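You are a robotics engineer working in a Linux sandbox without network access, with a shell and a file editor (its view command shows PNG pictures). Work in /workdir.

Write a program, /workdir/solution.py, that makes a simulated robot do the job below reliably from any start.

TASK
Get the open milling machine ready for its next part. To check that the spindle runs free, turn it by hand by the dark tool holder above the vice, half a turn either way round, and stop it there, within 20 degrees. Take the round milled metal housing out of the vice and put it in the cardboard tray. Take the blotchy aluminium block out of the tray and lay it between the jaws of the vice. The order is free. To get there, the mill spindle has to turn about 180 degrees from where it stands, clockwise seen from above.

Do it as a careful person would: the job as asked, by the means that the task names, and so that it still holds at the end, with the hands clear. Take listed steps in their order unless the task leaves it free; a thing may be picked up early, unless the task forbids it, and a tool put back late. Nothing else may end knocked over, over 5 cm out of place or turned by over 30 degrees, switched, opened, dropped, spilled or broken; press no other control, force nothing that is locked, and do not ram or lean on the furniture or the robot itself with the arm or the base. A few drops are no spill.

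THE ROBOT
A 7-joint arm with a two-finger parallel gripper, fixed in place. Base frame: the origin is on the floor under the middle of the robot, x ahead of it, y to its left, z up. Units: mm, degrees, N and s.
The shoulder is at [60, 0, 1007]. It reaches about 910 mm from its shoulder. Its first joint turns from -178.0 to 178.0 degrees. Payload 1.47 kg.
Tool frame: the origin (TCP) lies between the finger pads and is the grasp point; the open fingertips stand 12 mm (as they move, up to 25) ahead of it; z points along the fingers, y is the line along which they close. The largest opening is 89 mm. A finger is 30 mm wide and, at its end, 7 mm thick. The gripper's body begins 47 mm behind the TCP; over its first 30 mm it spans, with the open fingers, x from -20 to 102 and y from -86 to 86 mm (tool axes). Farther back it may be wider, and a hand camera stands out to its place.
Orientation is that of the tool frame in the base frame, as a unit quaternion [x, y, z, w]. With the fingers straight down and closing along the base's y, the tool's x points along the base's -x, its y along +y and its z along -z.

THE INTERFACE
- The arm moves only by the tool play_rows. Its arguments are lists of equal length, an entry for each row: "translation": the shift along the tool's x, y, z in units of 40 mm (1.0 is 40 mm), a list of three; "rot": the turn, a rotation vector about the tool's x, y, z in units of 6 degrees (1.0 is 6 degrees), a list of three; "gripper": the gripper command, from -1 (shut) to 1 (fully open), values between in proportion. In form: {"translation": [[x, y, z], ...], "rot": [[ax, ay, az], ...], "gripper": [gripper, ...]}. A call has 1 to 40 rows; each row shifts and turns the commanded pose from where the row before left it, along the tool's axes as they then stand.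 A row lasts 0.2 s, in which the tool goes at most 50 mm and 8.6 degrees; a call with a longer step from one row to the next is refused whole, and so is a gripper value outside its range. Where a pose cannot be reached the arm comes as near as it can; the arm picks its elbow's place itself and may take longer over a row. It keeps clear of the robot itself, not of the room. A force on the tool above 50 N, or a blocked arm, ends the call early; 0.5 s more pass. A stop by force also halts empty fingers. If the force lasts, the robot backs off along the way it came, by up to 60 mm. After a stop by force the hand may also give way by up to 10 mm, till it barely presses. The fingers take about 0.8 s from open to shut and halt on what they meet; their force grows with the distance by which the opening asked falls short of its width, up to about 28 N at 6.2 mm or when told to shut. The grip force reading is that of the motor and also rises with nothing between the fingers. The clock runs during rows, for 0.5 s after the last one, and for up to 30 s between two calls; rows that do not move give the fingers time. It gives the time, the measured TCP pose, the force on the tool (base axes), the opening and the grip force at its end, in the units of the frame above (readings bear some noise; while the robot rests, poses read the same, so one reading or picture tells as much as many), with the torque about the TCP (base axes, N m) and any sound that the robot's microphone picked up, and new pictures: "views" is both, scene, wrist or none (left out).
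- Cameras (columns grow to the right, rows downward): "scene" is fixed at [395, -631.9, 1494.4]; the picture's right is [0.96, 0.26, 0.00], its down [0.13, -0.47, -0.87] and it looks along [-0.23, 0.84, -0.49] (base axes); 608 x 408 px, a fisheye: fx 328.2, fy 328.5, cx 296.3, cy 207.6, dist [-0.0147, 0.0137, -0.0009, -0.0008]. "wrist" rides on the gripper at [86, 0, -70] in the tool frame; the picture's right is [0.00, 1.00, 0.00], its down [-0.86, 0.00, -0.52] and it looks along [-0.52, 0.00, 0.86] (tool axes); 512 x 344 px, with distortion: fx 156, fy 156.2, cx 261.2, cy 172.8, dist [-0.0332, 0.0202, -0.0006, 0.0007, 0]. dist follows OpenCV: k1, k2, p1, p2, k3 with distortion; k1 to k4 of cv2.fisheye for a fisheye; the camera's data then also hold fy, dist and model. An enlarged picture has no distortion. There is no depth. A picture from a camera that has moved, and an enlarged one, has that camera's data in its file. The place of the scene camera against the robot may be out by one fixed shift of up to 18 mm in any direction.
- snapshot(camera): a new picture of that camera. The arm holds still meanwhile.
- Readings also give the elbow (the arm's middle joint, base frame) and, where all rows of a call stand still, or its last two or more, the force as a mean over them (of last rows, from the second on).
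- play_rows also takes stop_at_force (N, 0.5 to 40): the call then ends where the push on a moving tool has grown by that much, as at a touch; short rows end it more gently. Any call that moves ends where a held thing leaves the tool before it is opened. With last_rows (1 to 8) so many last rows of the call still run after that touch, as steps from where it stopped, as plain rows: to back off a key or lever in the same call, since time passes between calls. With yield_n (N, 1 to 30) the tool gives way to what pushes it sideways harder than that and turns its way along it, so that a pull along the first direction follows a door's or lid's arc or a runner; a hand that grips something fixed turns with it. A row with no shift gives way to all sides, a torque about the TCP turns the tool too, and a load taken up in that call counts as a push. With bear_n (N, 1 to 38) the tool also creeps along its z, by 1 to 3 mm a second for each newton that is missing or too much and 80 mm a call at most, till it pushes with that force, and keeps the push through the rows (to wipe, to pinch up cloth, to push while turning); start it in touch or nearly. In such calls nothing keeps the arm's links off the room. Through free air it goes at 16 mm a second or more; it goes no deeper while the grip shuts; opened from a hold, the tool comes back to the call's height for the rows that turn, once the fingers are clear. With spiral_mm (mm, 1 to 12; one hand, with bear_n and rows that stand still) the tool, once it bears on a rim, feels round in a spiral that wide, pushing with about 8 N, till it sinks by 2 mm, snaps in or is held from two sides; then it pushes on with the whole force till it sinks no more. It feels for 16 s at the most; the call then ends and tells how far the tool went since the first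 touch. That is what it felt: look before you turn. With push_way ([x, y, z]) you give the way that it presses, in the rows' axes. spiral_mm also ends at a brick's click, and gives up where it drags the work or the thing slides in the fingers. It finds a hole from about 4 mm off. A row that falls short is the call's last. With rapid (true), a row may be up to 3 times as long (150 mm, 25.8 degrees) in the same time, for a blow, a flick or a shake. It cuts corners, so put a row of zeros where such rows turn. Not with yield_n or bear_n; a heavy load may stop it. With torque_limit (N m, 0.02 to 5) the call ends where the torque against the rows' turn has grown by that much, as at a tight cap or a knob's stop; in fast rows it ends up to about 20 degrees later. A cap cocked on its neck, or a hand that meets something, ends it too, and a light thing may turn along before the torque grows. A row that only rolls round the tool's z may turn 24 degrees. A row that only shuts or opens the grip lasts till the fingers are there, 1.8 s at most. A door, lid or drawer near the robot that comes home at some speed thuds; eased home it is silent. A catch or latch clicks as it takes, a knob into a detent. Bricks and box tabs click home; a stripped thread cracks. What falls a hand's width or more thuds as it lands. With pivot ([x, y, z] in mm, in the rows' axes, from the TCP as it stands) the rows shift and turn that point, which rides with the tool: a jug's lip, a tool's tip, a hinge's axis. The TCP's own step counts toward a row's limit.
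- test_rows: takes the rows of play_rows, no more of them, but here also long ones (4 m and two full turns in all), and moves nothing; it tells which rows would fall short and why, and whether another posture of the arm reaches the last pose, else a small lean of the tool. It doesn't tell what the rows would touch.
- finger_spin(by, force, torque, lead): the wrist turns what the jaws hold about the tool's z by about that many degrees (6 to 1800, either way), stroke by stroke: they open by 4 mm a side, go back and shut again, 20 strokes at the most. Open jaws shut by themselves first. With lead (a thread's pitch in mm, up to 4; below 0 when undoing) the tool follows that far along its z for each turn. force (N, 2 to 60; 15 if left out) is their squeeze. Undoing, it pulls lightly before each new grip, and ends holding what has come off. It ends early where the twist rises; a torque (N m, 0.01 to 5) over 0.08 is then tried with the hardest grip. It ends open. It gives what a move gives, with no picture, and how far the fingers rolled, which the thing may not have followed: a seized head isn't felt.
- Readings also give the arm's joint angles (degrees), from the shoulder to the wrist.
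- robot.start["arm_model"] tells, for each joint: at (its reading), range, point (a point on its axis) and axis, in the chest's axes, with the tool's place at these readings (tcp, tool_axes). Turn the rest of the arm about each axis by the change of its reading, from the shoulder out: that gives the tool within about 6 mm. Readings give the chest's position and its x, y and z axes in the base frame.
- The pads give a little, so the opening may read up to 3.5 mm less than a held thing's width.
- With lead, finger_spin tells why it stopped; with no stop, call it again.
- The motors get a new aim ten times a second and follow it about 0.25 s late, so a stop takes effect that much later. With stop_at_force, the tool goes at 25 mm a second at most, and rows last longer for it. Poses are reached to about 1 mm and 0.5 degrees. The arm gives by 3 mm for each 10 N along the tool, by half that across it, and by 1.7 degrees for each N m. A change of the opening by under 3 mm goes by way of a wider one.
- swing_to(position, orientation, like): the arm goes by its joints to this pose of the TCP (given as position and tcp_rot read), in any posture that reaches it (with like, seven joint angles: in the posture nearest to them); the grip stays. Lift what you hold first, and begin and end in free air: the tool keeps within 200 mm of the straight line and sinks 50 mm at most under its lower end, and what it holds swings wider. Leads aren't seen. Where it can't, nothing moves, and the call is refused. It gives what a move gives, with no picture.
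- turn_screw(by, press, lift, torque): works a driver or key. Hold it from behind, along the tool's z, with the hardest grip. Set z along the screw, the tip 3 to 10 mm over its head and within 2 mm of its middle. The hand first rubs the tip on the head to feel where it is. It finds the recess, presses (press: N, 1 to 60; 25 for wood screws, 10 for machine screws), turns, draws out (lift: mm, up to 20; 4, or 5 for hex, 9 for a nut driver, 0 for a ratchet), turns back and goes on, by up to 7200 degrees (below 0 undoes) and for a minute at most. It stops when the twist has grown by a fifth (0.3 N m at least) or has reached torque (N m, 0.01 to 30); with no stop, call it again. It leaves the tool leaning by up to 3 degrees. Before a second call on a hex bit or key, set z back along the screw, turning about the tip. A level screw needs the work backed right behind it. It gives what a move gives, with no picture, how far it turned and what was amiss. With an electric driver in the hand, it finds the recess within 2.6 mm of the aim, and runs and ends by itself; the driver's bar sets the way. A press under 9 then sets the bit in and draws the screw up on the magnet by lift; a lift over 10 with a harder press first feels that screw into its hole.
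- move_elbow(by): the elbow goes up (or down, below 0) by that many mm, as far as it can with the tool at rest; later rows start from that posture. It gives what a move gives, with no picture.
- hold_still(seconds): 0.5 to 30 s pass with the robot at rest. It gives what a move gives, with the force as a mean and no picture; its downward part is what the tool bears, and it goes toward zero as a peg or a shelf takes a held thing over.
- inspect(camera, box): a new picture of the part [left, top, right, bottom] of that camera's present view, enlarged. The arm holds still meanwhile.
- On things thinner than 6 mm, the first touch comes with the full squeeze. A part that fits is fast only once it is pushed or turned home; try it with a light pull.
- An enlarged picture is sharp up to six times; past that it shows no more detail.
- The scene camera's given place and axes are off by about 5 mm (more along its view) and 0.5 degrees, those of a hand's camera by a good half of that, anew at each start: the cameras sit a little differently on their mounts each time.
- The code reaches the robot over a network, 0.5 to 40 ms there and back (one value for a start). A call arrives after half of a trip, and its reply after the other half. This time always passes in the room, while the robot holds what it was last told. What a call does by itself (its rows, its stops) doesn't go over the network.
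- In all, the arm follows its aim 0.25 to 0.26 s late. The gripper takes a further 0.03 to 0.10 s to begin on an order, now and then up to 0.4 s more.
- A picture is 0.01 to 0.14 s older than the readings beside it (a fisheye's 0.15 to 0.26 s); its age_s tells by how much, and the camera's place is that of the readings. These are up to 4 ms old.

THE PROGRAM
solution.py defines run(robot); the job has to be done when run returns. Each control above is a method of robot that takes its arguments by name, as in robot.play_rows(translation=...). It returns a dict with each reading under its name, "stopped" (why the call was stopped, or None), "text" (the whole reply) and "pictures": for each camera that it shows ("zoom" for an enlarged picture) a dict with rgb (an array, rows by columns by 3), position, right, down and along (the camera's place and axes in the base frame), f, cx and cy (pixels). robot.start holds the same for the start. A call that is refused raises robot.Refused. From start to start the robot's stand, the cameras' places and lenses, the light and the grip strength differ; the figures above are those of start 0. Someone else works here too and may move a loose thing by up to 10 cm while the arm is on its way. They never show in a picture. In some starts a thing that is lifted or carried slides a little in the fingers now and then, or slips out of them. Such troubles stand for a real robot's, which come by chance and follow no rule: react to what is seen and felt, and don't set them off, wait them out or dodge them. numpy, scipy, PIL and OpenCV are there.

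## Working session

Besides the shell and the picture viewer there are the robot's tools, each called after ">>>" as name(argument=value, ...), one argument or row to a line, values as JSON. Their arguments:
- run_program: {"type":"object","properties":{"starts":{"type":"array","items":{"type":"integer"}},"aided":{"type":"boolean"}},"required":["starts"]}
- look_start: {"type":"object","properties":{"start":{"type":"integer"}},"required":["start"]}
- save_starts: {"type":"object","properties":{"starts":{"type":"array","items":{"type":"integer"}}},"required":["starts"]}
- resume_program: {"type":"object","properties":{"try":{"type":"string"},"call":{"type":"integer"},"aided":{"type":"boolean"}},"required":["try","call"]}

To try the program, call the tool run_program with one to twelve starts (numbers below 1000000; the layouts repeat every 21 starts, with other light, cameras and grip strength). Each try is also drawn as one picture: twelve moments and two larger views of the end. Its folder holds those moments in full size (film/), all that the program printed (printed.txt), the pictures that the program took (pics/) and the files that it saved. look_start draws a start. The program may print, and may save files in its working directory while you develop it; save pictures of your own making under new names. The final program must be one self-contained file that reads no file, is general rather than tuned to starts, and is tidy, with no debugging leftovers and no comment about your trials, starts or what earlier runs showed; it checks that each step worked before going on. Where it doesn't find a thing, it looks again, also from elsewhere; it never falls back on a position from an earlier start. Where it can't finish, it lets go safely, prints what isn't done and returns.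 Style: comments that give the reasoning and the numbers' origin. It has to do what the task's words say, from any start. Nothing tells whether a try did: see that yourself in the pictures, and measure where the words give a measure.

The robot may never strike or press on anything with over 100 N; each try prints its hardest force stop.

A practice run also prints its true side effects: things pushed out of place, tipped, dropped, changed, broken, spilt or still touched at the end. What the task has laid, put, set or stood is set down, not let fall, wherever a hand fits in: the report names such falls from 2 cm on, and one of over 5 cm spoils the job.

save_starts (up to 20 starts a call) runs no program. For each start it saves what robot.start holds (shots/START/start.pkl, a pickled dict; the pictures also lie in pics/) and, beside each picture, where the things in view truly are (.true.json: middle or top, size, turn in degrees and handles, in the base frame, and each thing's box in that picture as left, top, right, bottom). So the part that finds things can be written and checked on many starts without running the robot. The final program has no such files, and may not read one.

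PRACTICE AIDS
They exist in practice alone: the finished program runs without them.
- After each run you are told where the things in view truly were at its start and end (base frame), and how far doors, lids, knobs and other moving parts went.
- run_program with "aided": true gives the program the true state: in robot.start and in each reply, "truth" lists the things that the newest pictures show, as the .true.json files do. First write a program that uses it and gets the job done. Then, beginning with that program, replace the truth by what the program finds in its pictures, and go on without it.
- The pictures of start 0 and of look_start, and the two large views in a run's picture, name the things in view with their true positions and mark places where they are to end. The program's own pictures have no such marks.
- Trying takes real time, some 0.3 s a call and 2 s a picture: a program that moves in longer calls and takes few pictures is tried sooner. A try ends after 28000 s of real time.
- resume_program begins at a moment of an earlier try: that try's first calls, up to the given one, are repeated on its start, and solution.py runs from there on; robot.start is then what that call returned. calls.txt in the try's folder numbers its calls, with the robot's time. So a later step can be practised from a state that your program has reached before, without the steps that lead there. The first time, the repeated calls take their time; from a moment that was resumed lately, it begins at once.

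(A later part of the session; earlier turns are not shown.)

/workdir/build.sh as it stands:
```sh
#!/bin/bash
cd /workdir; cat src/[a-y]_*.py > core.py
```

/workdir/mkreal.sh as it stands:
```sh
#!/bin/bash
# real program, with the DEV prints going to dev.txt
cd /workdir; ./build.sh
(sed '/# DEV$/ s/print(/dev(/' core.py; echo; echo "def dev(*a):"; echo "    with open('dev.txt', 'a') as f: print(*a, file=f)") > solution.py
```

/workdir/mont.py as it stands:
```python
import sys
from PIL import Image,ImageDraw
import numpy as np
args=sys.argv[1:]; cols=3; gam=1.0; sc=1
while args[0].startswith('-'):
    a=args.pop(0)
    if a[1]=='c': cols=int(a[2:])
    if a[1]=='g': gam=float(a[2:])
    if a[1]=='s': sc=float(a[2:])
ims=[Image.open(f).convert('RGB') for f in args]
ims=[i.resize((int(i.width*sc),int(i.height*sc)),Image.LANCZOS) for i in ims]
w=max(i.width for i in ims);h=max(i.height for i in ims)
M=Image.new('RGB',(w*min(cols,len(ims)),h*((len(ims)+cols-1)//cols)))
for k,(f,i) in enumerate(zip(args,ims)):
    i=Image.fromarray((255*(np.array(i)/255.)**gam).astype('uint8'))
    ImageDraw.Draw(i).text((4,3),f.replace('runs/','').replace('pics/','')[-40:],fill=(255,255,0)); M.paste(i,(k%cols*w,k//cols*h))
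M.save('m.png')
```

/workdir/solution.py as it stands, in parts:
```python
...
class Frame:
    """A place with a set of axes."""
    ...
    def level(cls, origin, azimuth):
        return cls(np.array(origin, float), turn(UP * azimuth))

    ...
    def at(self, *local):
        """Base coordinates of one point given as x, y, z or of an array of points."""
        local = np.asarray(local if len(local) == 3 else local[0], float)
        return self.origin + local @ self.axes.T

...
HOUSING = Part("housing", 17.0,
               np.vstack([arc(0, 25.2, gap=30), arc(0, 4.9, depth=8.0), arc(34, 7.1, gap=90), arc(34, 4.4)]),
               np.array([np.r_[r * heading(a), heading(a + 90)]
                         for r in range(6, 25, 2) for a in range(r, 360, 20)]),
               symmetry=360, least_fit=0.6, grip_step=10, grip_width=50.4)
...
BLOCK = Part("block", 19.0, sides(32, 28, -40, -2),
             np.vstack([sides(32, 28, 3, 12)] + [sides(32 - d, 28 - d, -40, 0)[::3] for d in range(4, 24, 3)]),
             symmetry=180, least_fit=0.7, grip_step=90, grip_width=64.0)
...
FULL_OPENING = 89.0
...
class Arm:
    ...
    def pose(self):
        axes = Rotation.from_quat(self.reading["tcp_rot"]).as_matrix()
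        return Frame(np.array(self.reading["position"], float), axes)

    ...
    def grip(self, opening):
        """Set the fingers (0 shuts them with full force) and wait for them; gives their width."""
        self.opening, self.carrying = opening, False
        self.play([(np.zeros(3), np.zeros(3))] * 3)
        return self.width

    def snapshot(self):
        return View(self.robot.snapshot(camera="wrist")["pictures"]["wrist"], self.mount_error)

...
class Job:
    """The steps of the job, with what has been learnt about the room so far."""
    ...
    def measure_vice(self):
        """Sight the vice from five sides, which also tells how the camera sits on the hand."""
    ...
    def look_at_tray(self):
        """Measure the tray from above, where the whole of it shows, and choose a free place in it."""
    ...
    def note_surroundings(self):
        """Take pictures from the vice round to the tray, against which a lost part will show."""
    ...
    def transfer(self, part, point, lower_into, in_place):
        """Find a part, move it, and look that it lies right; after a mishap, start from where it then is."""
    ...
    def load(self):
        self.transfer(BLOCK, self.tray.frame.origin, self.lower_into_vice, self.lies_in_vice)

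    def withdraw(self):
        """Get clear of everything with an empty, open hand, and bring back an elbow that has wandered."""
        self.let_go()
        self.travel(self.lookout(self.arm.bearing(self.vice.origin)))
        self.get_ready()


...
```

```bash
cd /workdir && sed -n 290,402p src/f_job.py
```

```text
            # Thin walls could slip between the points on the hand: they are made thick on the far side.
            whole = [((-x - 12, -y - 5, -z), (x + 12, y + 5, z))]
            boxes += [(self.tray.frame, *box) for box in (walls if self.tray.holds(place) else whole)]
        for part in (HOUSING, BLOCK):
            if part is not but and part.name in self.parts:
                boxes.append((self.parts[part.name], part.underside.min(0), part.edges[:, :3].max(0)))
        return boxes

    def clearance(self, pose, shape, but=None):
        """The least distance from points on the hand to an obstacle."""
        points = pose.at(shape)
        gaps = [np.maximum(0, np.maximum(low - frame.local(points), frame.local(points) - high))
                for frame, low, high in self.obstacles(pose.origin, but)]
        return np.linalg.norm(gaps, axis=-1).min()

    # ---- finding a part

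    def look_down_on(self, point):
        """Bring the camera over a point, or as near to that as the room and the arm's reach allow."""
        arm, bearing = self.arm, self.arm.bearing(point)
        for back in CAMERA_AHEAD + np.arange(0, 200, 20):
            place = arm.shoulder + heading(bearing) * max(arm.distance(point) - back, NEAREST)
            pose = Frame(place, pointing(bearing, LEAN)).at_height(self.travel_height)
            if arm.reaches(pose) and self.clearance(pose, hand_shape(FULL_OPENING)) > 15:
                self.travel(self.drawn_in(pose))
                if arm.move(pose, touch=8):         # beyond the route, the way is felt
                    arm.move(arm.pose.moved(-40 * heading(bearing)))
                return True
        return False

    def examine(self, part, top, half, spread):
        """The best frame and its fit for a part whose top is near a point (half a width, a spread in height)."""
        view = self.arm.zoom(top, half + 43)
        found, fit = find_part(view, part, top, half, (top[2] - spread, top[2] + spread))
        print('  examine', self.arm.reading['time'], np.round(self.vice.local(top)), half, round(fit, 2))  # DEV
        return (found, fit) if found and self.may_be_ours(part, found) else (None, 0.0)

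    def look_again(self, part, frame):
        """A part just seen, or None.  It may fit less well now, for chance seldom strikes twice in one place."""
        found, fit = self.examine(part, frame.origin, 15, 22)
        return found if fit > part.least_fit - 0.1 else None

    def over_vice(self, point):
        return np.linalg.norm((point - self.vice.origin)[:2]) < 150 and point[2] > self.vice.origin[2]

    def may_be_ours(self, part, frame):
        """More blocks are stacked by the tray, and the console shows a housing: these were there before."""
        if self.tray.holds(frame.origin) or self.over_vice(frame.origin):
            return True
        # Bright metal on a bright bench may show by one of its sides alone.
        sides_of_part = frame.at(part.underside + UP * part.height / 2)
        return bool(self.changes) and novelty(self.changes, sides_of_part[None]).max() > LEAST_NOVELTY

    def scan(self, part, top, heights):
        """A part at or about a point, or None.  Unless it is plainly there, a wide view gives guesses to test."""
        best, tested = self.examine(part, top, 35, 12), []
        if best[1] < SURE_FIT:
            view = self.arm.zoom(top, 135)
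            for guess in outline_guesses(view, part, top, 100, heights):
                pixel = view.project(guess.origin)
                fresh = all(np.linalg.norm(pixel - other) > 10 for other in tested)
                if best[1] < SURE_FIT and len(tested) < 8 and fresh and self.may_be_ours(part, guess):
                    tested.append(pixel)
                    spread = 0.08 * (view.position - guess.origin)[2]      # a guess's size is good to 8 %
                    best = max(best, self.examine(part, guess.origin, 12, spread), key=lambda found: found[1])
        return best[0] if best[1] > part.least_fit else None

    def confirm(self, part, first):
        """Look again from 70 mm away.  That rules out chance, and the lines of sight cross at the true height."""
        arm, eye, place = self.arm, self.arm.eye, self.arm.pose.origin
        arm.move(arm.pose.moved(heading(arm.bearing(place)) * (-70 if arm.distance(place) > NEAREST + 70 else 70)))
        second = self.look_again(part, first)
        if not second:
            return None
        ways = np.column_stack([first.origin - eye, arm.eye - second.origin])
        shares = np.linalg.lstsq(ways, arm.eye - eye, rcond=None)[0]
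        print('  confirm', round(find_part.score, 2), 'miss', round(np.linalg.norm(eye + ways @ shares - arm.eye), 1), 'dz', round((shares[0] - 1) * ways[2, 0], 1))  # DEV
        if np.linalg.norm(eye + ways @ shares - arm.eye) > 3 or np.abs(shares - 1).max() > 0.15:
            return None
        return Frame(eye + ways[:, 0] * shares[0], first.axes)

    def view_from(self, pose):
        """A picture that can be taken again just so, with the fingers too in the same place."""
        self.arm.opening = FULL_OPENING
        self.travel(pose)
        self.arm.move(pose)         # takes out the error of the long way
        return self.arm.snapshot()

    def note_surroundings(self):
        """Take pictures from the vice round to the tray, against which a lost part will show."""
        if self.tray_glimpse is None:
            raise Trouble("the tray was not found")
        arm = self.arm
        # Only the first keeps back, for the spindle; from over the route itself nothing on it is hidden.
        # Beyond 520 mm the upper arm would have to tip forward.
        poses = [self.lookout(arm.bearing(self.vice.origin))]
        for bearing in np.linspace(arm.bearing(self.vice.origin), arm.bearing(self.tray_glimpse), 4)[1:]:
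            farthest = Frame.level(arm.shoulder + heading(bearing) * 520, bearing)
            poses.append(self.drawn_in(farthest).at_height(poses[0].origin[2]))
        self.lookouts = [(pose, self.view_from(pose)) for pose in poses]

    def changed_places(self, point):
        """Take the pictures of the surroundings again; gives the places about a point that now look different."""
        self.changes = []
        for pose, before in self.lookouts:
            view = self.view_from(pose)
            self.changes.append((view, change_between(before, view)))
        plans = [Plan(Frame.level([*point[:2], self.vice.origin[2] + height], 0), 450, 5.0)
                 for height in range(-120, 41, 20)]
        scores = np.array([novelty(self.changes, plan.points) for plan in plans])
        print('changes', [(*np.round(self.vice.local(plans[scores[:, r, c].argmax()].place(c, r))).astype(int).tolist(), round(float(v), 2)) for c, r, v in peaks(scores.max(0), LEAST_NOVELTY, 15, 7)])  # DEV
        return [plans[scores[:, row, column].argmax()].place(column, row) - UP * 12
                for column, row, _ in peaks(scores.max(0), LEAST_NOVELTY, 15, 7)]
```

```bash
cd /workdir && cat src/d_other.py src/e_arm.py
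```

```text
# ---------------------------------------------------------------- the tray

@dataclass
class Tray:
    frame: Frame            # origin in the middle of the floor, first axis along it, away from the robot
    length: float           # as far as it was seen

    def holds(self, point):
        along, across, _ = self.frame.local(point)
        return abs(along) < self.length / 2 and abs(across) < TRAY_WIDTH / 2


def cardboard(view, points):
    """Which of the points show the tray's orange-brown inside."""
    tints = np.nan_to_num(view.sample(points, view.tints()))
    return (tints[..., 0] > 0.42) & (tints[..., 1] > 0.22)


def cardboard_patches(view, height):
    """The places on a level plane covered by the largest cardboard patch and by all of them, or None."""
    plan = Plan(Frame.level([*view.position[:2], height], 0), 2.5 * (view.position[2] - height), 2.0)
    # Buttons, hoses and reflections of the same colour are narrower than 14 mm or under 80 cm2.
    labels, _ = ndimage.label(ndimage.binary_opening(cardboard(view, plan.points), np.ones((7, 7))))
    areas = np.bincount(labels.ravel(), minlength=2)[1:] * plan.step ** 2
    if areas.max() < 8000:
        return None
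    return plan.points[labels == areas.argmax() + 1], plan.points[labels > 0]


def find_tray(view, height):
    """The tray in a view from above it, or None; its known width tells the height of its rim."""
    patches = cardboard_patches(view, height)
    if patches is None:
        return None
    centre, (length, width), azimuth = cv2.minAreaRect(patches[0][:, :2].astype(np.float32))
    if width > length:
        length, width, azimuth = width, length, azimuth + 90
    scale = TRAY_WIDTH / width
    if length < 1.15 * width or not 0.6 < scale < 1.6:
        return None
    outward = azimuth_of(centre)
    strip = Frame.level([*centre, height], outward + wrap(azimuth - outward, 180))
    rim = view.position + (strip.origin - view.position) * scale
    floor = Frame(rim - UP * TRAY_DEPTH, strip.axes)
    # The end walls are white, so the ends seen are the floor's.  The fingers may cut its picture
    # in two: whatever lies in line belongs to it.
    in_line = patches[1][np.abs(strip.local(patches[1])[:, 1]) < 0.4 * width] - view.position
    along = floor.local(view.position + in_line * (floor.origin - view.position)[2] / in_line[0, 2])[:, 0]
    return Tray(Frame(floor.at((along.min() + along.max()) / 2, 0, 0), floor.axes), np.ptp(along))


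def free_spot(view, tray):
    """The place on the tray's middle line that lies farthest from whatever is in it, or None."""
    plan = Plan(tray.frame, tray.length / 2, 2.0)
    inside = (np.abs(tray.frame.local(plan.points)[..., 0]) < tray.length / 2 - 4)
    room = ndimage.distance_transform_edt(cardboard(view, plan.points) & inside)[plan.middle] * plan.step
    # 70 mm all round takes the housing's lug and the open fingers; more is no better than nearness.
    worth = np.minimum(room, 85) - 0.02 * np.linalg.norm(plan.points[plan.middle, :, :2], axis=1)
    return plan.points[plan.middle, worth.argmax()] if room[worth.argmax()] > 70 else None


def things_in(view, tray):
    """The places on the tray's floor at which something lies or stands."""
    plan = Plan(tray.frame.moved(UP * 25), tray.length / 2, 2.0)      # half as high as a part on its edge
    along, across, _ = np.abs(np.moveaxis(tray.frame.local(plan.points), -1, 0))
    inside = (along < tray.length / 2 - 20) & (across < TRAY_WIDTH / 2 - 10)
    labels, count = ndimage.label(ndimage.binary_opening(inside & ~cardboard(view, plan.points), np.ones((5, 5))))
    return [plan.points[labels == label].mean(0) - UP * 25 for label in range(1, count + 1)]


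# ---------------------------------------------------------------- the spindle

@dataclass
class CutterSighting:
    eye: np.ndarray
    way: np.ndarray         # towards where the cutter vanishes behind the tool holder
    turn: float             # counter-clockwise; it repeats with each flute


def sight_cutter(view, near):
    """The golden cutter, sought on an upright plane through a point, or None."""
    facing = heading(azimuth_of(near - view.position))
    plan = Plan(Frame(near, np.column_stack([np.cross(facing, UP), UP, -facing])), 90, 0.25)
    red, green = np.moveaxis(np.nan_to_num(view.sample(plan.points, view.tints())), -1, 0)
    labels, _ = ndimage.label((green > 0.3) & (red < 1.6 * green))     # the coolant nozzle is redder
    pitch = FLUTE_LEAD / FLUTES
    for label, (rows, _) in enumerate(ndimage.find_objects(labels), 1):
        if (rows.stop - rows.start) * plan.step < pitch + 3:
            continue
        # One pitch of the flutes, from 3 mm below the top: they make the middle line wiggle once.
        depths = np.arange(3, 3 + pitch, plan.step)
        piece = labels[rows.stop - 1 - np.round(depths / plan.step).astype(int)] == label
        if not 0.7 < piece.sum(1).mean() * plan.step / (2 * CUTTER_RADIUS) < 1.4:
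            continue
        middles = piece @ np.arange(piece.shape[1]) / piece.sum(1)
        wiggle = np.mean((middles - middles.mean()) * np.exp(-2j * np.pi * depths / pitch))
        top = np.nonzero(labels[:, int(middles.mean())] == label)[0].max()
        way = plan.place(middles.mean(), top) - view.position
        return CutterSighting(view.position, way / np.linalg.norm(way), np.degrees(np.angle(wiggle)) / FLUTES)
    return None


def nut_centre(sightings, near):
    """The middle of the tool holder's nut, on the upright line that the lines of sight meet."""
    across = np.array([heading(azimuth_of(sighting.way) + 90)[:2] for sighting in sightings])
    offsets = [(sighting.eye - near)[:2] @ normal for sighting, normal in zip(sightings, across)]
    # One view gives no distance; a weak pull towards the first guess stands in for it.
    axis = near[:2] + np.linalg.lstsq(np.vstack([across, 0.03 * np.eye(2)]), np.r_[offsets, 0, 0], rcond=None)[0]
    eye, way = sightings[-1].eye, sightings[-1].way
    lower_edge = eye + way * (np.linalg.norm(axis - eye[:2]) - NUT_RADIUS) / np.linalg.norm(way[:2])
    return np.array([*axis, lower_edge[2] + NUT_GRIP_HEIGHT])


# ---------------------------------------------------------------- the arm

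FULL_OPENING = 89.0
LEAN = 30.0                 # at this lean the camera looks straight down and the wrist clears the cutter
CAMERA_AHEAD = 39.0         # of the TCP, at that lean
ROW_TIME, ROW_SHIFT, ROW_TURN = 0.2, 40.0, 6.0      # the units of play_rows
SPEED, TURN_SPEED = 225.0, 38.0                     # a second: 90 % of what a row allows
# Joints 2 to 6 of two postures in one upright plane: drawn in with the hand hanging, and
# with the hand 370 mm out and leaning.  Both keep the hand low, beneath the spindle's head.
TUCKED, READY = (-50, 0, 130, 0, 100), (-45, 0, 140, 0, 55)


def finger_reach(opening):
    """How far the fingertips stand ahead of the TCP: 12 mm when open, 25 mm when nearly shut."""
    return 25.0 - 13.0 * ((opening - 18.0) / (FULL_OPENING - 18.0)) ** 2


def hand_shape(opening):
    """Points on the hand's surface, in the tool's axes, after the gripper's given sizes."""
    tip = finger_reach(opening)
    fingers = [(x, side * (opening / 2 + thickness), z)
               for z, outer in zip(np.linspace(tip, -47, 12), np.linspace(7, 42, 12))
               for thickness in (0, outer / 2, outer) for x in (-15, -5, 5, 15) for side in (1, -1)]
    body = [(x, y, z) for x in (-20, 40, 102) for y in np.linspace(-86, 86, 9) for z in (-47, -77)]
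    wrist = [(*(55 * heading(a)[:2]), z) for a in range(0, 360, 45) for z in range(-100, -340, -30)]
    return np.array(fingers + body + wrist)


class Arm:
    """Moves the hand along paths, takes its pictures and keeps watch over what it carries."""

    def __init__(self, robot):
        self.robot, self.reading = robot, robot.start
        self.opening, self.carrying = FULL_OPENING, False
        self.chest = Frame(np.array(robot.start["chest position"]), np.array(robot.start["chest axes"]).T)
        self.shoulder = self.chest.at(robot.start["arm_model"]["point"][1])
        self.first_picture, self.mount_error = robot.start["pictures"]["wrist"], np.zeros(6)
        camera = View(self.first_picture)
        self.mount = self.pose.relative(Frame(camera.position, camera.axes))

    @property
    def pose(self):
        axes = Rotation.from_quat(self.reading["tcp_rot"]).as_matrix()
        return Frame(np.array(self.reading["position"], float), axes)

    @property
    def eye(self):
        return self.pose.at(self.mount.at(self.mount_error[:3]))

    @property
    def width(self):
        return self.reading["grip_width"]

    def bearing(self, point):
        return azimuth_of(point - self.shoulder)

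    def distance(self, point):
        return np.linalg.norm((point - self.shoulder)[:2])

    def reaches(self, pose):
        """Whether the wrist, 300 mm up the hand, lies within the 635 mm of upper arm and forearm."""
        return 200 < np.linalg.norm(pose.at(0, 0, -300) - self.shoulder) < 625

    def pose_at(self, joints):
        model = self.robot.start["arm_model"]
        position, axes = np.array(model["tcp"]), np.array(model["tool_axes"]).T
        for i in reversed(range(len(joints))):
            axis, point = np.array(model["axis"][i]), np.array(model["point"][i])
            rotation = turn(axis / np.linalg.norm(axis) * (joints[i] - model["at"][i]))
            position, axes = point + rotation @ (position - point), rotation @ axes
        return Frame(self.chest.at(position), self.chest.axes @ axes)

    def swing(self, bearing, posture, roll=0.0):
        """Go by the joints to a posture, so that the rows that follow begin from a known elbow."""
        joints = np.array([bearing, *posture, roll], float)
        way = [self.pose_at(between) for between in np.linspace(self.reading["joint angles"], joints, 12)]
        heights = [pose.origin[2] for pose in way]
        if max(heights) > max(heights[0], heights[-1]) + 30:
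            # Undoing a flipped wrist would sweep the hand up into the spindle: keep to a straight line.
            print('SWING BY ROWS', np.round(self.reading["joint angles"]))  # DEV
            self.move(way[-1])
            return
        self.swing_to(way[-1], joints)

    def swing_to(self, pose, like):
        self.reading = self.robot.swing_to(position=pose.origin.tolist(), like=list(map(float, like)),
                                           orientation=Rotation.from_matrix(pose.axes).as_quat().tolist())
        if self.reading["stopped"]:
            raise Trouble(f"a swing was stopped: {self.reading['stopped']}")

    def untwist(self):
        """Round an upright upper arm, joints 1 and 3 trade their angles freely.

        From about a quarter turn on, drawing the hand in could tip the elbow over sideways and
        down, against the machine.  A swing on the spot takes the twist back to half of that.
        """
        joints = self.reading["joint angles"]
        if abs(joints[2]) > 85:
            twist = np.copysign(45, joints[2])
            with suppress(self.robot.Refused):
                self.swing_to(self.pose, [joints[0] + joints[2] - twist, 0, twist, *joints[3:]])
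            print('UNTWIST', self.reading["time"], joints, self.reading["joint angles"])  # DEV

    def play(self, rows, **options):
        """Run rows of a shift and a turn each; gives why they were stopped, or None."""
        self.reading = self.robot.play_rows(
            translation=[(shift / ROW_SHIFT).tolist() for shift, _ in rows],
            rot=[(rotation / ROW_TURN).tolist() for _, rotation in rows],
            gripper=[2 * self.opening / FULL_OPENING - 1] * len(rows), **options)
        stopped = self.reading["stopped"]
        with open('joints.txt', 'a') as f: f.write(f"{self.reading['time']} {len(rows)} {np.round(self.reading['joint angles'])} {np.round(self.reading['elbow'])} {np.round(self.pose.origin)}\n")  # DEV
        if self.carrying and stopped:
            self.reading = self.robot.hold_still(seconds=0.6)      # empty fingers need time to close
        if self.carrying and self.width < 40:                      # either part is 50 mm across or more
            self.carrying = False
            raise Slipped("the part slipped out of the fingers")
        return stopped

    def move(self, *waypoints, speed=SPEED, touch=None):
        """Go straight from one frame to the next.  With touch (N), tells whether something was met."""
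        options = {"stop_at_force": touch} if touch else {}
        rows, last = [], self.pose
        # Rows go along the tool's axes, which are good to 0.5 degrees: that is 1 % of the way.
        allowance = 10 + 0.02 * np.linalg.norm(waypoints[-1].origin - last.origin)
        for goal in waypoints:
            shift, rotation = last.local(goal.origin), turn_between(last.axes, goal.axes)
            seconds = max(np.linalg.norm(shift) / speed, np.linalg.norm(rotation) / TURN_SPEED)
            count = max(1, int(np.ceil(seconds / ROW_TIME)))
            rows += [(shift @ turn(rotation * i / count) / count, rotation / count) for i in range(count)]
            last = goal
        for first in range(0, len(rows), 40):
            stopped = self.play(rows[first:first + 40], **options)
            if stopped and touch:
                return True
            if stopped:
                raise Trouble(f"a move was stopped: {stopped}")
        if np.linalg.norm(self.pose.origin - last.origin) > allowance:
            print('SHORT', np.round(self.pose.origin), np.round(last.origin), len(rows), self.reading['text'][:900])  # DEV
            raise Trouble("a move fell short")
        return False

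    def grip(self, opening):
        """Set the fingers (0 shuts them with full force) and wait for them; gives their width."""
        self.opening, self.carrying = opening, False
        self.play([(np.zeros(3), np.zeros(3))] * 3)
        return self.width

    def snapshot(self):
        return View(self.robot.snapshot(camera="wrist")["pictures"]["wrist"], self.mount_error)

    def zoom(self, point, half):
        """An enlarged view that reaches at least half a width round a point."""
        pose, size = self.pose, np.array(self.first_picture["rgb"].shape[1::-1])
        camera = View(dict(self.first_picture, position=pose.at(self.mount.origin),
                           **dict(zip(("right", "down", "along"), (pose.axes @ self.mount.axes).T))))
        depth = max((point - camera.position) @ camera.axes[:, 2], 1.0)
        reach = size * np.clip(half * camera.focal[1] / depth / size[1], 1 / 12, 1 / 2)    # 6 times at most
        middle = np.clip(camera.project(point), reach, size - reach)
        box = [int(edge) for edge in (*(middle - reach), *(middle + reach))]
        return View(self.robot.inspect(camera="wrist", box=box)["pictures"]["zoom"], self.mount_error)
```

```bash
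cd /workdir && cat src/a_head.py src/c_parts.py
```

```text
"""Get the milling machine ready: turn the spindle, unload the vice, load it.

Everything is found with the hand camera.  Lengths are in mm and angles in
degrees, in the base frame unless said otherwise.  The sizes below describe the
things themselves and serve to recognise them; no place is assumed.
"""
from contextlib import suppress
from dataclasses import dataclass
from itertools import combinations, product

import cv2
import numpy as np
from scipy import fft, ndimage
from scipy.optimize import least_squares
from scipy.spatial.transform import Rotation

UP = np.array([0.0, 0.0, 1.0])

# The vice, in its own frame: origin on the bed midway between the jaws, first
# axis from the fixed jaw to the moving one, second axis to the left.
JAW_GAP, JAW_WIDTH, JAW_HEIGHT = 70.0, 100.0, 10.0
FIXED_JAW_DEPTH, MOVING_JAW_DEPTH = 36.0, 42.0
SCREW_SPACING, SCREW_RADIUS = 60.0, 4.5     # two dark hex sockets in the fixed jaw
SCREW_SETBACK = 52.0                        # from the middle of the gap
WORK_HEIGHTS = (820.0, 1060.0)              # range in which a work surface is sought

TRAY_WIDTH, TRAY_DEPTH = 200.0, 49.0        # inside
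CUTTER_RADIUS, FLUTES, FLUTE_LEAD = 5.0, 3, 54.4    # a 30 degree helix advances 54.4 mm a turn
NUT_RADIUS, NUT_GRIP_HEIGHT = 20.0, 15.0    # the tool holder's lowest ring, 25 mm high
FAINT_EDGE = 0.05                           # an edge changes the brightness by 5 % a mm or more
SURE_FIT = 0.8                              # chance lines seldom follow this share of a part's outline
LEAST_NOVELTY = 0.15                        # share of changed pixels; grain and glints stay mostly below it


class Trouble(Exception):
    """A step that cannot be completed."""


class Slipped(Trouble):
    """The part has left the fingers."""


# ---------------------------------------------------------------- geometry

def heading(azimuth):
    """Level unit vector that points towards an azimuth."""
    a = np.radians(azimuth)
    return np.array([np.cos(a), np.sin(a), 0.0])


def azimuth_of(vector):
    return float(np.degrees(np.arctan2(vector[1], vector[0])))


def wrap(angle, period=360.0):
    return (angle + period / 2) % period - period / 2


def turn(rotation_vector):
    """Rotation matrix of a rotation vector in degrees."""
    return Rotation.from_rotvec(rotation_vector, degrees=True).as_matrix()


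def turn_between(first, second):
    """Rotation vector (degrees, in the first frame's axes) from one frame to another."""
    return Rotation.from_matrix(first.T @ second).as_rotvec(degrees=True)


def pointing(azimuth, lean):
    """Tool axes: fingers leaning from straight down towards an azimuth, camera on top."""
    c, s = np.cos(np.radians(lean)), np.sin(np.radians(lean))
    x, z = heading(azimuth) * c + UP * s, heading(azimuth) * s - UP * c
    return np.column_stack([x, np.cross(z, x), z])


@dataclass
class Frame:
    """A place with a set of axes."""
    origin: np.ndarray
    axes: np.ndarray

    @classmethod
    def level(cls, origin, azimuth):
        return cls(np.array(origin, float), turn(UP * azimuth))

    @property
    def azimuth(self):
        return azimuth_of(self.axes[:, 0])

    def at(self, *local):
        """Base coordinates of one point given as x, y, z or of an array of points."""
        local = np.asarray(local if len(local) == 3 else local[0], float)
        return self.origin + local @ self.axes.T

    def local(self, points):
        return (np.asarray(points, float) - self.origin) @ self.axes

    def relative(self, other):
        """Another frame as this one sees it."""
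        return Frame(self.local(other.origin), self.axes.T @ other.axes)

    def moved(self, shift):
        return Frame(self.origin + shift, self.axes)

    def at_height(self, height):
        return self.moved(UP * (height - self.origin[2]))

    def swung(self, centre, angle):
        """The frame turned about the upright line through a point."""
        return Frame(centre + turn(UP * angle) @ (self.origin - centre), turn(UP * angle) @ self.axes)


# ---------------------------------------------------------------- pictures

class View:
    """A picture with its camera, corrected by the mount's error (shift, then turn)."""

    def __init__(self, picture, mount_error=np.zeros(6)):
        self.picture = picture
        self.rgb = picture["rgb"]
        axes = np.column_stack([picture[name] for name in ("right", "down", "along")])
        self.position = np.asarray(picture["position"], float) + axes @ mount_error[:3]
        self.axes = axes @ turn(mount_error[3:])
        self.focal = np.array([picture["f"], picture.get("fy", picture["f"])])
        self.centre = np.array([picture["cx"], picture["cy"]])
        self.dist = np.asarray(picture.get("dist", np.zeros(5)), float)

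    def project(self, points):
        """Pixels of points; those over 70 degrees off the axis land outside the picture."""
        local = (np.asarray(points, float) - self.position) @ self.axes
        seen = local[..., 2] > 0.34 * np.linalg.norm(local, axis=-1)
        x, y = (local[..., i] / np.where(seen, local[..., 2], np.inf) for i in (0, 1))
        k1, k2, p1, p2, k3 = self.dist
        r2 = x * x + y * y
        radial = 1 + r2 * (k1 + r2 * (k2 + r2 * k3))
        bent = np.stack([x * radial + 2 * p1 * x * y + p2 * (r2 + 2 * x * x),
                         y * radial + 2 * p2 * x * y + p1 * (r2 + 2 * y * y)], -1)
        return np.where(seen[..., None], bent * self.focal + self.centre, -1e4)

    def ray(self, pixel):
        ideal = (np.asarray(pixel, float) - self.centre) / self.focal
        x, y = cv2.undistortPoints(ideal.reshape(1, 1, 2), np.eye(3), self.dist).ravel()
        way = self.axes @ [x, y, 1.0]
        return way / np.linalg.norm(way)

    def on_level(self, way, height):
        """Where a line of sight meets the level plane at a height."""
        return self.position + way * (height - self.position[2]) / way[2]

    def sample(self, points, image=None):
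        """Values of an image (the picture by default) at a 2-D array of points; NaN outside."""
        image = np.asarray(self.rgb if image is None else image, np.float32)
        pixels = self.project(points).astype(np.float32)
        values = cv2.remap(image, pixels, None, cv2.INTER_LINEAR, borderMode=cv2.BORDER_REPLICATE)
        size = np.array(image.shape[1::-1])
        values[((pixels < 0) | (pixels > size - 1)).any(-1)] = np.nan
        return values

    def log_colours(self):
        """Logarithms of the colours, in which a contrast is the same in any light."""
        return np.log(self.rgb.astype(np.float32) + 12.0)

    def shade(self):
        return self.log_colours().mean(2)

    def tints(self):
        """Log of red and of green over blue.  Most of the room is grey, so the median is the colour cast."""
        colours = cv2.GaussianBlur(self.log_colours(), (0, 0), 1.0)
        tints = colours[..., :2] - colours[..., 2:]
        return tints - np.median(tints, (0, 1))


class Plan:
    """A square patch of a plane, on which pictures are rectified to true scale."""

    def __init__(self, frame, half, step):
        self.frame, self.step = frame, step
        self.middle = int(half / step)
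        ticks = np.arange(-self.middle, self.middle + 1) * step
        x, y = np.meshgrid(ticks, ticks)
        self.points = frame.at(np.stack([x, y, np.zeros_like(x)], -1))

    def place(self, column, row):
        return self.frame.at((column - self.middle) * self.step, (row - self.middle) * self.step, 0)


def shifted(image, dx, dy):
    """The image's values at an offset from each pixel."""
    move = np.float32([[1, 0, -dx], [0, 1, -dy]])
    return cv2.warpAffine(image, move, image.shape[::-1], borderMode=cv2.BORDER_REPLICATE)


def peaks(score, least, spacing, most):
    """Columns, rows and values of the best local maxima."""
    score = np.nan_to_num(score, nan=-np.inf)
    top = (score >= ndimage.maximum_filter(score, spacing)) & (score > least)
    found = sorted(zip(score[top], *np.nonzero(top)), reverse=True)[:most]
    return [(column, row, value) for value, row, column in found]



# ---------------------------------------------------------------- the loose parts

def arc(centre, radius, gap=0.0, depth=0.0):
    """Points and normals on a circle about a place on the first axis; the gap is where lug and cup join."""
    count = int(np.radians(360 - gap) * radius / 2.5)
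    angles = gap / 2 + (360 - gap) * (np.arange(count) + 0.5) / count + (180 if centre else 0)
    normals = np.array([heading(a) for a in angles])
    return np.hstack([np.array([centre, 0, -depth]) + radius * normals, normals])


def sides(half_length, half_width, start, end):
    """Points and normals on a rectangle's sides, from start to end mm beyond each corner."""
    rows = []
    for azimuth, distance, half in zip((0, 90, 180, 270), (half_length, half_width) * 2,
                                       (half_width, half_length) * 2):
        for along in np.arange(half + end, max(half + start, 0), -3.0):
            rows += [np.r_[distance * heading(azimuth) + along * heading(azimuth + way), heading(azimuth)]
                     for way in (90, -90)]
    return np.array(rows)


@dataclass
class Part:
    """A flat part, in a frame whose origin is the middle of its top face."""
    name: str
    height: float
    edges: np.ndarray       # a row of place and normal for each point where an edge shows from above
    blanks: np.ndarray      # the same for points where none should: this rules out chance lines
    symmetry: int           # the least turn that leaves the outline the same
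    least_fit: float        # a fit below this is taken for chance
    grip_step: int          # the hand may come from every so many degrees round the part
    grip_width: float       # the width across which it is best held

    @property
    def underside(self):
        return self.edges[:, :3] * [1, 1, 0] - UP * self.height


# The housing is a cup, 50 mm across, with a bore in its floor and a pierced lug on its side.
# Inside it all edges run round the bore.
HOUSING = Part("housing", 17.0,
               np.vstack([arc(0, 25.2, gap=30), arc(0, 4.9, depth=8.0), arc(34, 7.1, gap=90), arc(34, 4.4)]),
               np.array([np.r_[r * heading(a), heading(a + 90)]
                         for r in range(6, 25, 2) for a in range(r, 360, 20)]),
               symmetry=360, least_fit=0.6, grip_step=10, grip_width=50.4)
# The block is 64 by 56 mm; its top is plain and its edges end at its corners.
BLOCK = Part("block", 19.0, sides(32, 28, -40, -2),
             np.vstack([sides(32, 28, 3, 12)] + [sides(32 - d, 28 - d, -40, 0)[::3] for d in range(4, 24, 3)]),
             symmetry=180, least_fit=0.7, grip_step=90, grip_width=64.0)


def flat(vectors):
    """The first two coordinates as complex numbers."""
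    return vectors[:, 0] + 1j * vectors[:, 1]


def edge_field(view, plan):
    """Edges on a plan as complex numbers: the angle is twice the normal's, the size tends to 1."""
    colours = cv2.GaussianBlur(view.sample(plan.points, view.log_colours()), (0, 0), 0.8 / plan.step)
    down, right = np.gradient(colours, plan.step, axis=(0, 1))
    squares = np.nan_to_num(right + 1j * down) ** 2
    return (squares.mean(2) / (np.abs(squares).mean(2) + FAINT_EDGE ** 2)).astype(np.complex64)


def outline_guesses(view, part, near, half, height_range):
    """Level frames at which a part's outline runs along edges of the picture, the best first."""
    plan = Plan(Frame.level(near, 0), half + 50, 1.0)
    field = edge_field(view, plan)
    spectrum = fft.fft2(field, [fft.next_fast_len(len(field))] * 2)
    marks = np.vstack([part.edges, part.blanks])
    weights = np.r_[np.full(len(part.edges), 1 / len(part.edges)),
                    np.full(len(part.blanks), -0.5 / len(part.blanks))]
    inner = np.linalg.norm(plan.points - near, axis=-1) <= half

    # On the plan, a part that lies nearer to the camera looks larger.  Steps of 3 % in size and
    # 4 degrees in turn keep the outline within the 1 mm or so over which an edge is spread.
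    low, high = np.log((view.position[2] - near[2]) / (view.position[2] - np.array(height_range)))
    azimuths, guesses = np.arange(0, part.symmetry, 4), []
    for scale in np.exp(np.linspace(low, high, 2 + int((high - low) / 0.03))):
        matches = []
        for spin in np.exp(1j * np.radians(azimuths)):
            cells = np.round(flat(marks) * spin * scale / plan.step)
            template = np.zeros_like(spectrum)
            np.add.at(template, (cells.imag.astype(int), cells.real.astype(int)),
                      weights * (flat(marks[:, 3:]) * spin) ** 2)
            matches.append(fft.ifft2(spectrum * fft.fft2(template).conj()).real[:len(field), :len(field)])
        for column, row, value in peaks(np.max(matches, 0) * inner, 0.15, 9, 4):
            origin = view.position + (plan.place(column, row) - view.position) / scale
            azimuth = azimuths[np.argmax([match[row, column] for match in matches])]
            guesses.append((value, Frame.level(origin, azimuth)))
    return [frame for _, frame in sorted(guesses, key=lambda item: -item[0])]


def fit_outline(view, part, frame, outermost):
    """Draw a part's outline onto the nearest edges; gives its frame and how well it fits (up to 1)."""
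    colours = cv2.GaussianBlur(view.log_colours(), (0, 0), 1.0)
    for reach in (3.0, 2.5, 2.0, 1.5, 1.2, 1.0, 1.0):
        offsets = np.linspace(-reach, reach, 25)
        points, normals = frame.at(part.edges[:, :3]), part.edges[:, 3:] @ frame.axes.T
        probes = points[:, None] + offsets[:, None] * normals[:, None]
        slope = np.gradient(view.sample(probes, colours), offsets, axis=1)
        slope = np.nan_to_num(np.sqrt((slope ** 2).mean(2)))
        liking = slope * (1 - 0.5 * (offsets / reach) ** 2)
        if outermost and reach > 1.5:
            crests = slope == ndimage.maximum_filter1d(slope, 3, axis=1, mode="constant", cval=np.inf)
            clear = slope > np.maximum(FAINT_EDGE, 0.4 * slope.max(1, keepdims=True))
            liking = liking + crests * clear * 10 * (offsets + 2 * reach)
        found = np.arange(len(probes)), liking.argmax(1)
        seen = np.clip(slope[found] / FAINT_EDGE - 0.5, 0, 1)

        # Each point belongs in the plane through the camera and the edge found beside it.
        planes = np.cross(probes[found] - view.position, np.cross(frame.axes[:, 2], normals))
        planes /= np.linalg.norm(planes, axis=1, keepdims=True)
        gaps = ((view.position - points) * planes).sum(1)
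        weight = seen / (1 + (2 * gaps / reach) ** 2)
        slopes = np.hstack([planes, np.cross(points - frame.origin, planes)]) * weight[:, None]
        # Tilt shows but weakly from above: lying level counts like an edge 12 mm from the middle.
        levelling = 12.0 * np.cross(frame.axes[:, 2], UP)[:2]
        step = np.linalg.lstsq(np.vstack([slopes, 12.0 * np.eye(6)[3:5], 0.05 * np.eye(6)]),
                               np.r_[gaps * weight, levelling, np.zeros(6)], rcond=None)[0]
        frame = Frame(frame.origin + step[:3], turn(np.degrees(step[3:])) @ frame.axes)

    plan = Plan(frame, 50, 1.0)
    cells = part.blanks[:, 1::-1].T / plan.step + plan.middle
    stray = ndimage.map_coordinates(edge_field(view, plan), cells, order=1) / flat(part.blanks[:, 3:]) ** 2
    fit_outline.parts = seen.mean(), np.mean(np.abs(gaps) < 0.5), np.mean(np.abs(gaps) < 0.8), np.clip(stray.real, 0, 1).mean()  # DEV
    return frame, float(np.mean(seen * (np.abs(gaps) < 0.5)) - np.clip(stray.real, 0, 1).mean())


def find_part(view, part, near, half, height_range):
    """The best frame and its fit for a part with its top within half a width of a point and a range of heights."""
    # A rim has two edges close together, so each guess is also fitted to the outermost ones.
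    fits = [fit_outline(view, part, guess, outermost)
            for guess in outline_guesses(view, part, near, half, height_range)[:5] for outermost in (False, True)]
    fits = [fit for fit in fits if height_range[0] - 3 < fit[0].origin[2] < height_range[1] + 3]
    find_part.score = max([fit[1] for fit in fits], default=0)  # DEV
    return max(fits, key=lambda fit: fit[1], default=(None, 0.0))


def change_between(before, after):
    """Round each pixel, the share that differs from an earlier picture taken from the same pose."""
    # Only detail counts, for the arm's soft shadows come and go.
    old, new = (cv2.GaussianBlur(view.shade(), (0, 0), 0.8) - cv2.GaussianBlur(view.shade(), (0, 0), 12)
                for view in (before, after))
    # Poses repeat to 1 mm and 0.5 degrees, which is 2 pixels; a part is some 20 pixels across.
    excess = np.maximum(new - ndimage.maximum_filter(old, 5), ndimage.minimum_filter(old, 5) - new)
    return cv2.GaussianBlur(np.float32(excess > 1.6 * FAINT_EDGE), (0, 0), 5)


def novelty(changes, points):
    """How surely something has come or gone at a 2-D array of points: it must show in two views."""
    shares = np.sort([np.nan_to_num(view.sample(points, share)) for view, share in changes], 0)
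    return np.sqrt(shares[-1] * shares[-2])
```

```bash
cd /workdir && cat > dev4.py <<'EOF'

# ---- dev harness: resumed after a slip; practise the whole search
def run(robot):
    robot.start = dict(robot.start, pictures=robot.snapshot(camera="wrist")["pictures"])
    job = Job(robot); arm = job.arm
    job.vice = Frame.level(VICE[:3], VICE[3]); job.nut = job.vice.at(0, 0, 325)
    job.tray_glimpse = job.vice.at(-753, -452, 0)
    point = arm.pose.origin
    arm.grip(FULL_OPENING)
    job.withdraw()
    job.measure_vice()
    job.note_surroundings()
    job.look_at_tray()
    try:
        if WHAT == "housing":
            job.transfer(HOUSING, point, job.lower_into_tray, job.lies_in_tray)
            if BOTH: job.load()
        else:
            job.transfer(BLOCK, point, job.lower_into_vice, job.lies_in_vice)
        job.withdraw()
        print("DONE", arm.reading["time"])
    except Trouble as t:
        print("FAILED", t, arm.reading["time"])
EOF
cat > mkedge.sh <<'EOF'
#!/bin/bash
# usage: mkedge.sh "vice x,y,z,az" what both
cd /workdir; ./mkreal.sh; (echo "VICE, WHAT, BOTH = ($1), '$2', ${3:-False}"; cat dev4.py) >> solution.py
EOF
chmod +x mkedge.sh; cp solution.py solution_047.py; ./mkedge.sh "250,610,929,90" housing; python -c "import ast;ast.parse(open('solution.py').read())"; ls runs | tail -20; sed -n 88,96p runs/047_start229/calls.txt | cut -c1-200
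```

```text
044_start136
044_start137
044_start138
044_start139
044_start187
044_start208
045_start1
046_start1
047_start140
047_start141
047_start142
047_start143
047_start144
047_start146
047_start147
047_start148
047_start149
047_start150
047_start229
047_start250
88 127.6 s play_rows
89 128.8 s hold_still
90 130.7 s play_rows
91 131.8 s play_rows
92 134.8 s play_rows
93 135.6 s swing_to
94 136.5 s play_rows
95 137.3 s play_rows
96 137.3 s snapshot
```

>>> resume_program(
  try="047_start229",
  call=93,
)

```text
start 229: the program ran to its end; ended at 581 s after 362 calls; force stops 0; side effects: none; picture: runs/048_start229/film.png
truly, at the start (base frame, mm): mill spindle middle [250.0, 610.0, 1273.0], turned to 0.0 degrees (shut 0.0, open 360.0); milled metal housing middle [250.0, 603.0, 944.0], turned -90.0 degrees; cardboard tray middle [701.0, -143.0, 886.0], turned -91.0 degrees; tarnished aluminium block middle [671.0, -143.0, 873.0], turned -90.0 degrees; machine vice top [250.0, 610.0, 930.0], turned -90.0 degrees
truly, at the end (base frame, mm): mill spindle middle [250.0, 610.0, 1271.0], turned to 181.4 degrees (shut 0.0, open 360.0); milled metal housing middle [789.0, -117.0, 884.0], turned 92.0 degrees; cardboard tray middle [701.0, -143.0, 886.0], turned -91.0 degrees; tarnished aluminium block middle [671.0, -143.0, 873.0], turned -90.0 degrees; aluminium block middle [781.0, -310.0, 908.0], turned -90.0 degrees; aluminium block middle [781.0, -310.0, 889.0], turned -90.0 degrees; aluminium block middle [838.0, -311.0, 908.0], turned -90.0 degrees; aluminium block middle [724.0, -310.0, 908.0], turned -90.0 degrees; aluminium block middle [781.0, -309.0, 870.0], turned -90.0 degrees; aluminium block middle [838.0,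 -310.0, 889.0], turned -90.0 degrees; aluminium block middle [724.0, -310.0, 889.0], turned -90.0 degrees; aluminium block middle [838.0, -310.0, 870.0], turned -90.0 degrees; aluminium block middle [724.0, -309.0, 870.0], turned -90.0 degrees; aluminium block middle [895.0, -311.0, 908.0], turned -90.0 degrees; aluminium block middle [895.0, -311.0, 889.0], turned -90.0 degrees; aluminium block middle [667.0, -310.0, 908.0], turned -90.0 degrees
truly, parts that move: mill spindle turns from 0 (shut) to 360 (open) degrees: 0 at the start, 0 to 181.4 on the way, 181.4 at the end; console run button slides from 0 (shut) to 2 (open) mm: -0 at the start, -0 to -0 on the way, -0 at the end; vice valve turns from 0 (shut) to 90 (open) degrees: 0 at the start, 0 to 0 on the way, 0 at the end; vice jaw slides from 0 (shut) to 19 (open) mm: 0 at the start, 0 to 0 on the way, 0 at the end; program dial turns from 0 (shut) to 90 (open) degrees: 0 at the start, 0 to 0 on the way, 0 at the end; work light switch turns from 0 (shut) to 90 (open) degrees: 0 at the start, 0 to 0 on the way, 0 at the end; coolant reservoir lid turns from 0 (shut) to 92 (open) degrees: -0 at the start, -0 to -0 on the way, -0 at the end; spindle head slides from 0 (shut) to 250 (open) mm: 0 at the start, 0 to 1.2 on the way, 1.2 at the end
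Trying again: the part slipped out of the fingers
Trying again: the part slipped out of the fingers
Trying again: the part slipped out of the fingers
Trying again: the fingers have no room round the housing
Trying again: the fingers have no room round the housing
FAILED a move was stopped: stopped in row 4: the held thing left the tool; the commanded pose is now the measured one 581.4
```

```bash
cd /workdir && grep -v examine runs/048_start229/dev.txt; cat pic.py; cat runs/048_start229/printed.txt | tail
```

```text
vice [250.5 610.  929.4] 89.8 5 0.13
tray [-751. -454.  -65.] 436
things [[-834.0, -264.0, -65.0], [-751.0, -423.0, -65.0]]
changes []
tray [-751. -454.  -65.] 437
things [[-751.0, -423.0, -65.0]]
tip [ 0.  0. 57.] [-1.  0. 59.] 16.8 218.6
  confirm 0.85 miss 0.7 dz -3.3
found housing [ 3.  0. 15.] 148 tilt 0 0.85 t 225.6
  stop [ 4.  0. 25.] -21 30 dz -4.2
grasp [ 4.  0. 30.] -21 50.7 0.85 dz 1.3
at [ 2.  0. 86.]
  confirm 0.84 miss 0.5 dz -2.7
found housing [ 5. -1. 16.] 147 tilt 1 0.84 t 255.1
  stop [ 6. -2. 24.] -12 30 dz -6.7
grasp [ 6. -2. 29.] -12 51.0 0.93 dz -2.3
at [ 6. -1. 67.]
  confirm 0.82 miss 0.3 dz -2.0
found housing [ 7. -2. 16.] 145 tilt 1 0.82 t 287.0
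  stop [ 8. -4. 25.] -14 30 dz -4.3
grasp [ 8. -3. 29.] -14 50.6 0.84 dz 0.5
at [-161. -193.   87.]
changes [(-105, -328, -80, 0.91), (-11, 17, 20, 0.5), (-65, -513, -40, 0.39), (-30, -578, -100, 0.38), (-145, -458, -100, 0.35), (94, -22, -120, 0.34), (-280, -333, 20, 0.32)]
  confirm 0.58 miss 1.7 dz 22.4
found housing [ -94. -326. -111.] -55 tilt 0 0.58 t 345.5
changes [(-109, -326, -80, 0.91), (-10, 19, 20, 0.52), (7, -536, -100, 0.4), (-43, -516, -60, 0.37), (95, -26, -120, 0.37), (-349, -277, 40, 0.36), (-253, -417, -20, 0.34)]
  confirm 0.57 miss 2.4 dz 10.8
found housing [ -93. -327. -107.] -56 tilt 1 0.57 t 383.8
changes [(-138, -327, -60, 0.91), (-19, 18, 20, 0.51), (-242, -423, -20, 0.41), (-252, -578, -120, 0.36), (-168, -223, -80, 0.3), (-137, -437, -100, 0.3), (-242, -518, -80, 0.27)]
  confirm 0.65 miss 0.0 dz 23.6
found housing [ -94. -329. -114.] 110 tilt 1 0.65 t 422.6
  stop [-105. -325. -104.] -2 45 dz -0.8
grasp [-105. -326.  -98.] -2 51.7 0.69 dz 5.8
touch 15.3
tray [-751. -453.  -64.] 435
things [[-751.0, -423.0, -64.0], [-741.0, -541.0, -64.0]]
changes [(-738, -526, -20, 0.92), (-419, -280, 40, 0.41), (-374, -295, 40, 0.38), (-839, -297, 20, 0.17)]
  confirm 0.75 miss 0.3 dz -46.7
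  confirm 0.69 miss 0.1 dz -52.7
tray [-751. -453.  -65.] 435
things [[-751.0, -424.0, -65.0], [-740.0, -542.0, -65.0]]
tip [-751. -424.   -8.] [-751. -424.   -8.] 0.0 565.8
# pic.py run:time[:k] ... -> montage of the k-th picture taken at or after that time
import sys,glob,subprocess
out=[];opts=[a for a in sys.argv[1:] if a[0]=='-']
for a in sys.argv[1:]:
    if a[0]=='-': continue
    run,t,*k=a.split(':'); k=int(k[0]) if k else 0
    calls=[l.split() for l in open(f'runs/{run}/calls.txt')]
    ts=[float(c[1]) for c in calls if c[3] in('inspect','snapshot')]
    fs=sorted(f for f in glob.glob(f'runs/{run}/pics/*.png') if '/000_' not in f)
    i=[j for j,x in enumerate(ts) if x>=float(t)-0.05][k]; out.append(fs[i])
subprocess.run(['python','mont.py',*opts,*out]); print(out)
Trying again: the part slipped out of the fingers
Trying again: the part slipped out of the fingers
Trying again: the part slipped out of the fingers
Trying again: the fingers have no room round the housing
Trying again: the fingers have no room round the housing
FAILED a move was stopped: stopped in row 4: the held thing left the tool; the commanded pose is now the measured one 581.4
```

View /workdir/runs/048_start229/film.png

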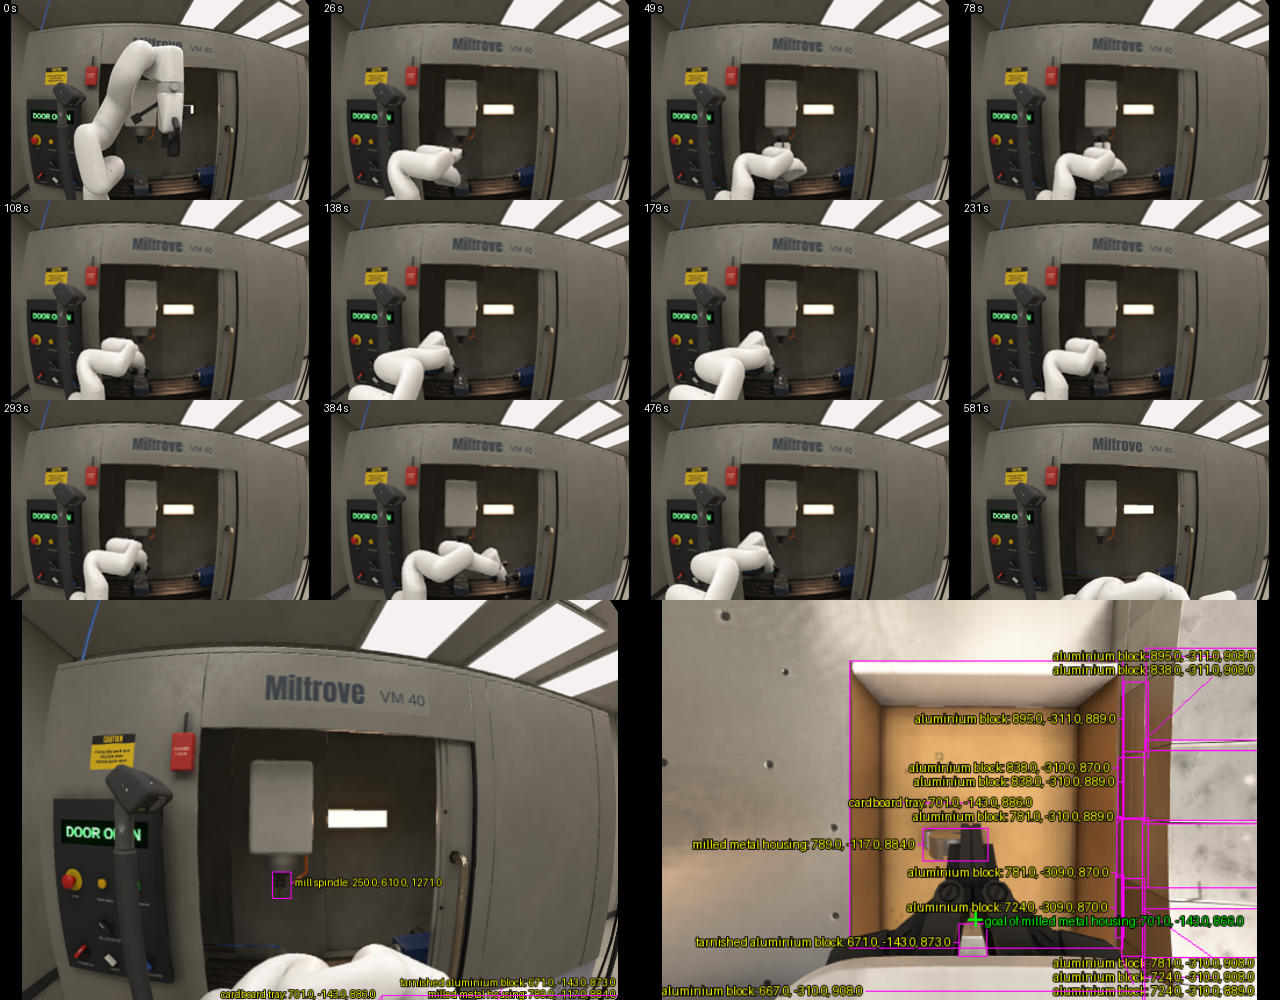

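```bash
cd /workdir && for r in runs/0{2,3,4}*; do n=$(grep -c slipped $r/printed.txt 2>/dev/null); s=${r##*start}; echo "$(basename $r) m21=$((s%21)) slips=$n $(grep -h '^at ' $r/dev.txt 2>/dev/null | tr -d '\n')"; done | grep -v "slips=0" | head -80; echo; for r in runs/0{2,3,4}*; do s=${r##*start}; [ $((s%21)) = 19 ] && echo "$(basename $r) $(grep -c slipped $r/printed.txt)"; done
```

```text
023_start100 m21=16 slips=1 
023_start101 m21=17 slips=1 
023_start102 m21=18 slips=2 
023_start107 m21=2 slips=1 
025_start19 m21=19 slips=2 
030_start115 m21=10 slips=1 at [-131. -186.   86.]
030_start122 m21=17 slips=1 at [ 1.  0. 54.]
030_start123 m21=18 slips=3 at [ 1. -1. 86.]at [ 5. -2. 55.]at [-752. -544.  -28.]
034_start19 m21=19 slips=1 at [ 4. -1. 56.]at [-103. -133.   88.]
034_start5 m21=5 slips=1 at [ 1. -2. 82.]at [ 0.  5. 84.]at [-565. -420.   89.]
041_start128 m21=2 slips=2 at [-54. -98.  84.]at [-752. -545.   31.]
041_start129 m21=3 slips=2 at [ 2. -0. 55.]at [-120. -195.   84.]
044_start135 m21=9 slips=1 at [-753. -539.   -7.]
044_start208 m21=19 slips=1 at [-693. -421.   84.]
047_start143 m21=17 slips=1 
047_start144 m21=18 slips=2 
047_start149 m21=2 slips=1 
047_start229 m21=19 slips=1 
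047_start250 m21=19 slips=1 
048_start229 m21=19 slips=3 at [ 2.  0. 86.]at [ 6. -1. 67.]at [-161. -193.   87.]

023_start103 0
024_start19 0
025_start19 2
026_start40 0
028_start124 0
029_start124 0
030_start145 0
031_start124 0
034_start19 1
036_start19 0
036_start40 0
037_start19 0
037_start40 0
041_start166 0
044_start187 0
044_start208 1
047_start229 1
047_start250 1
048_start229 3
```

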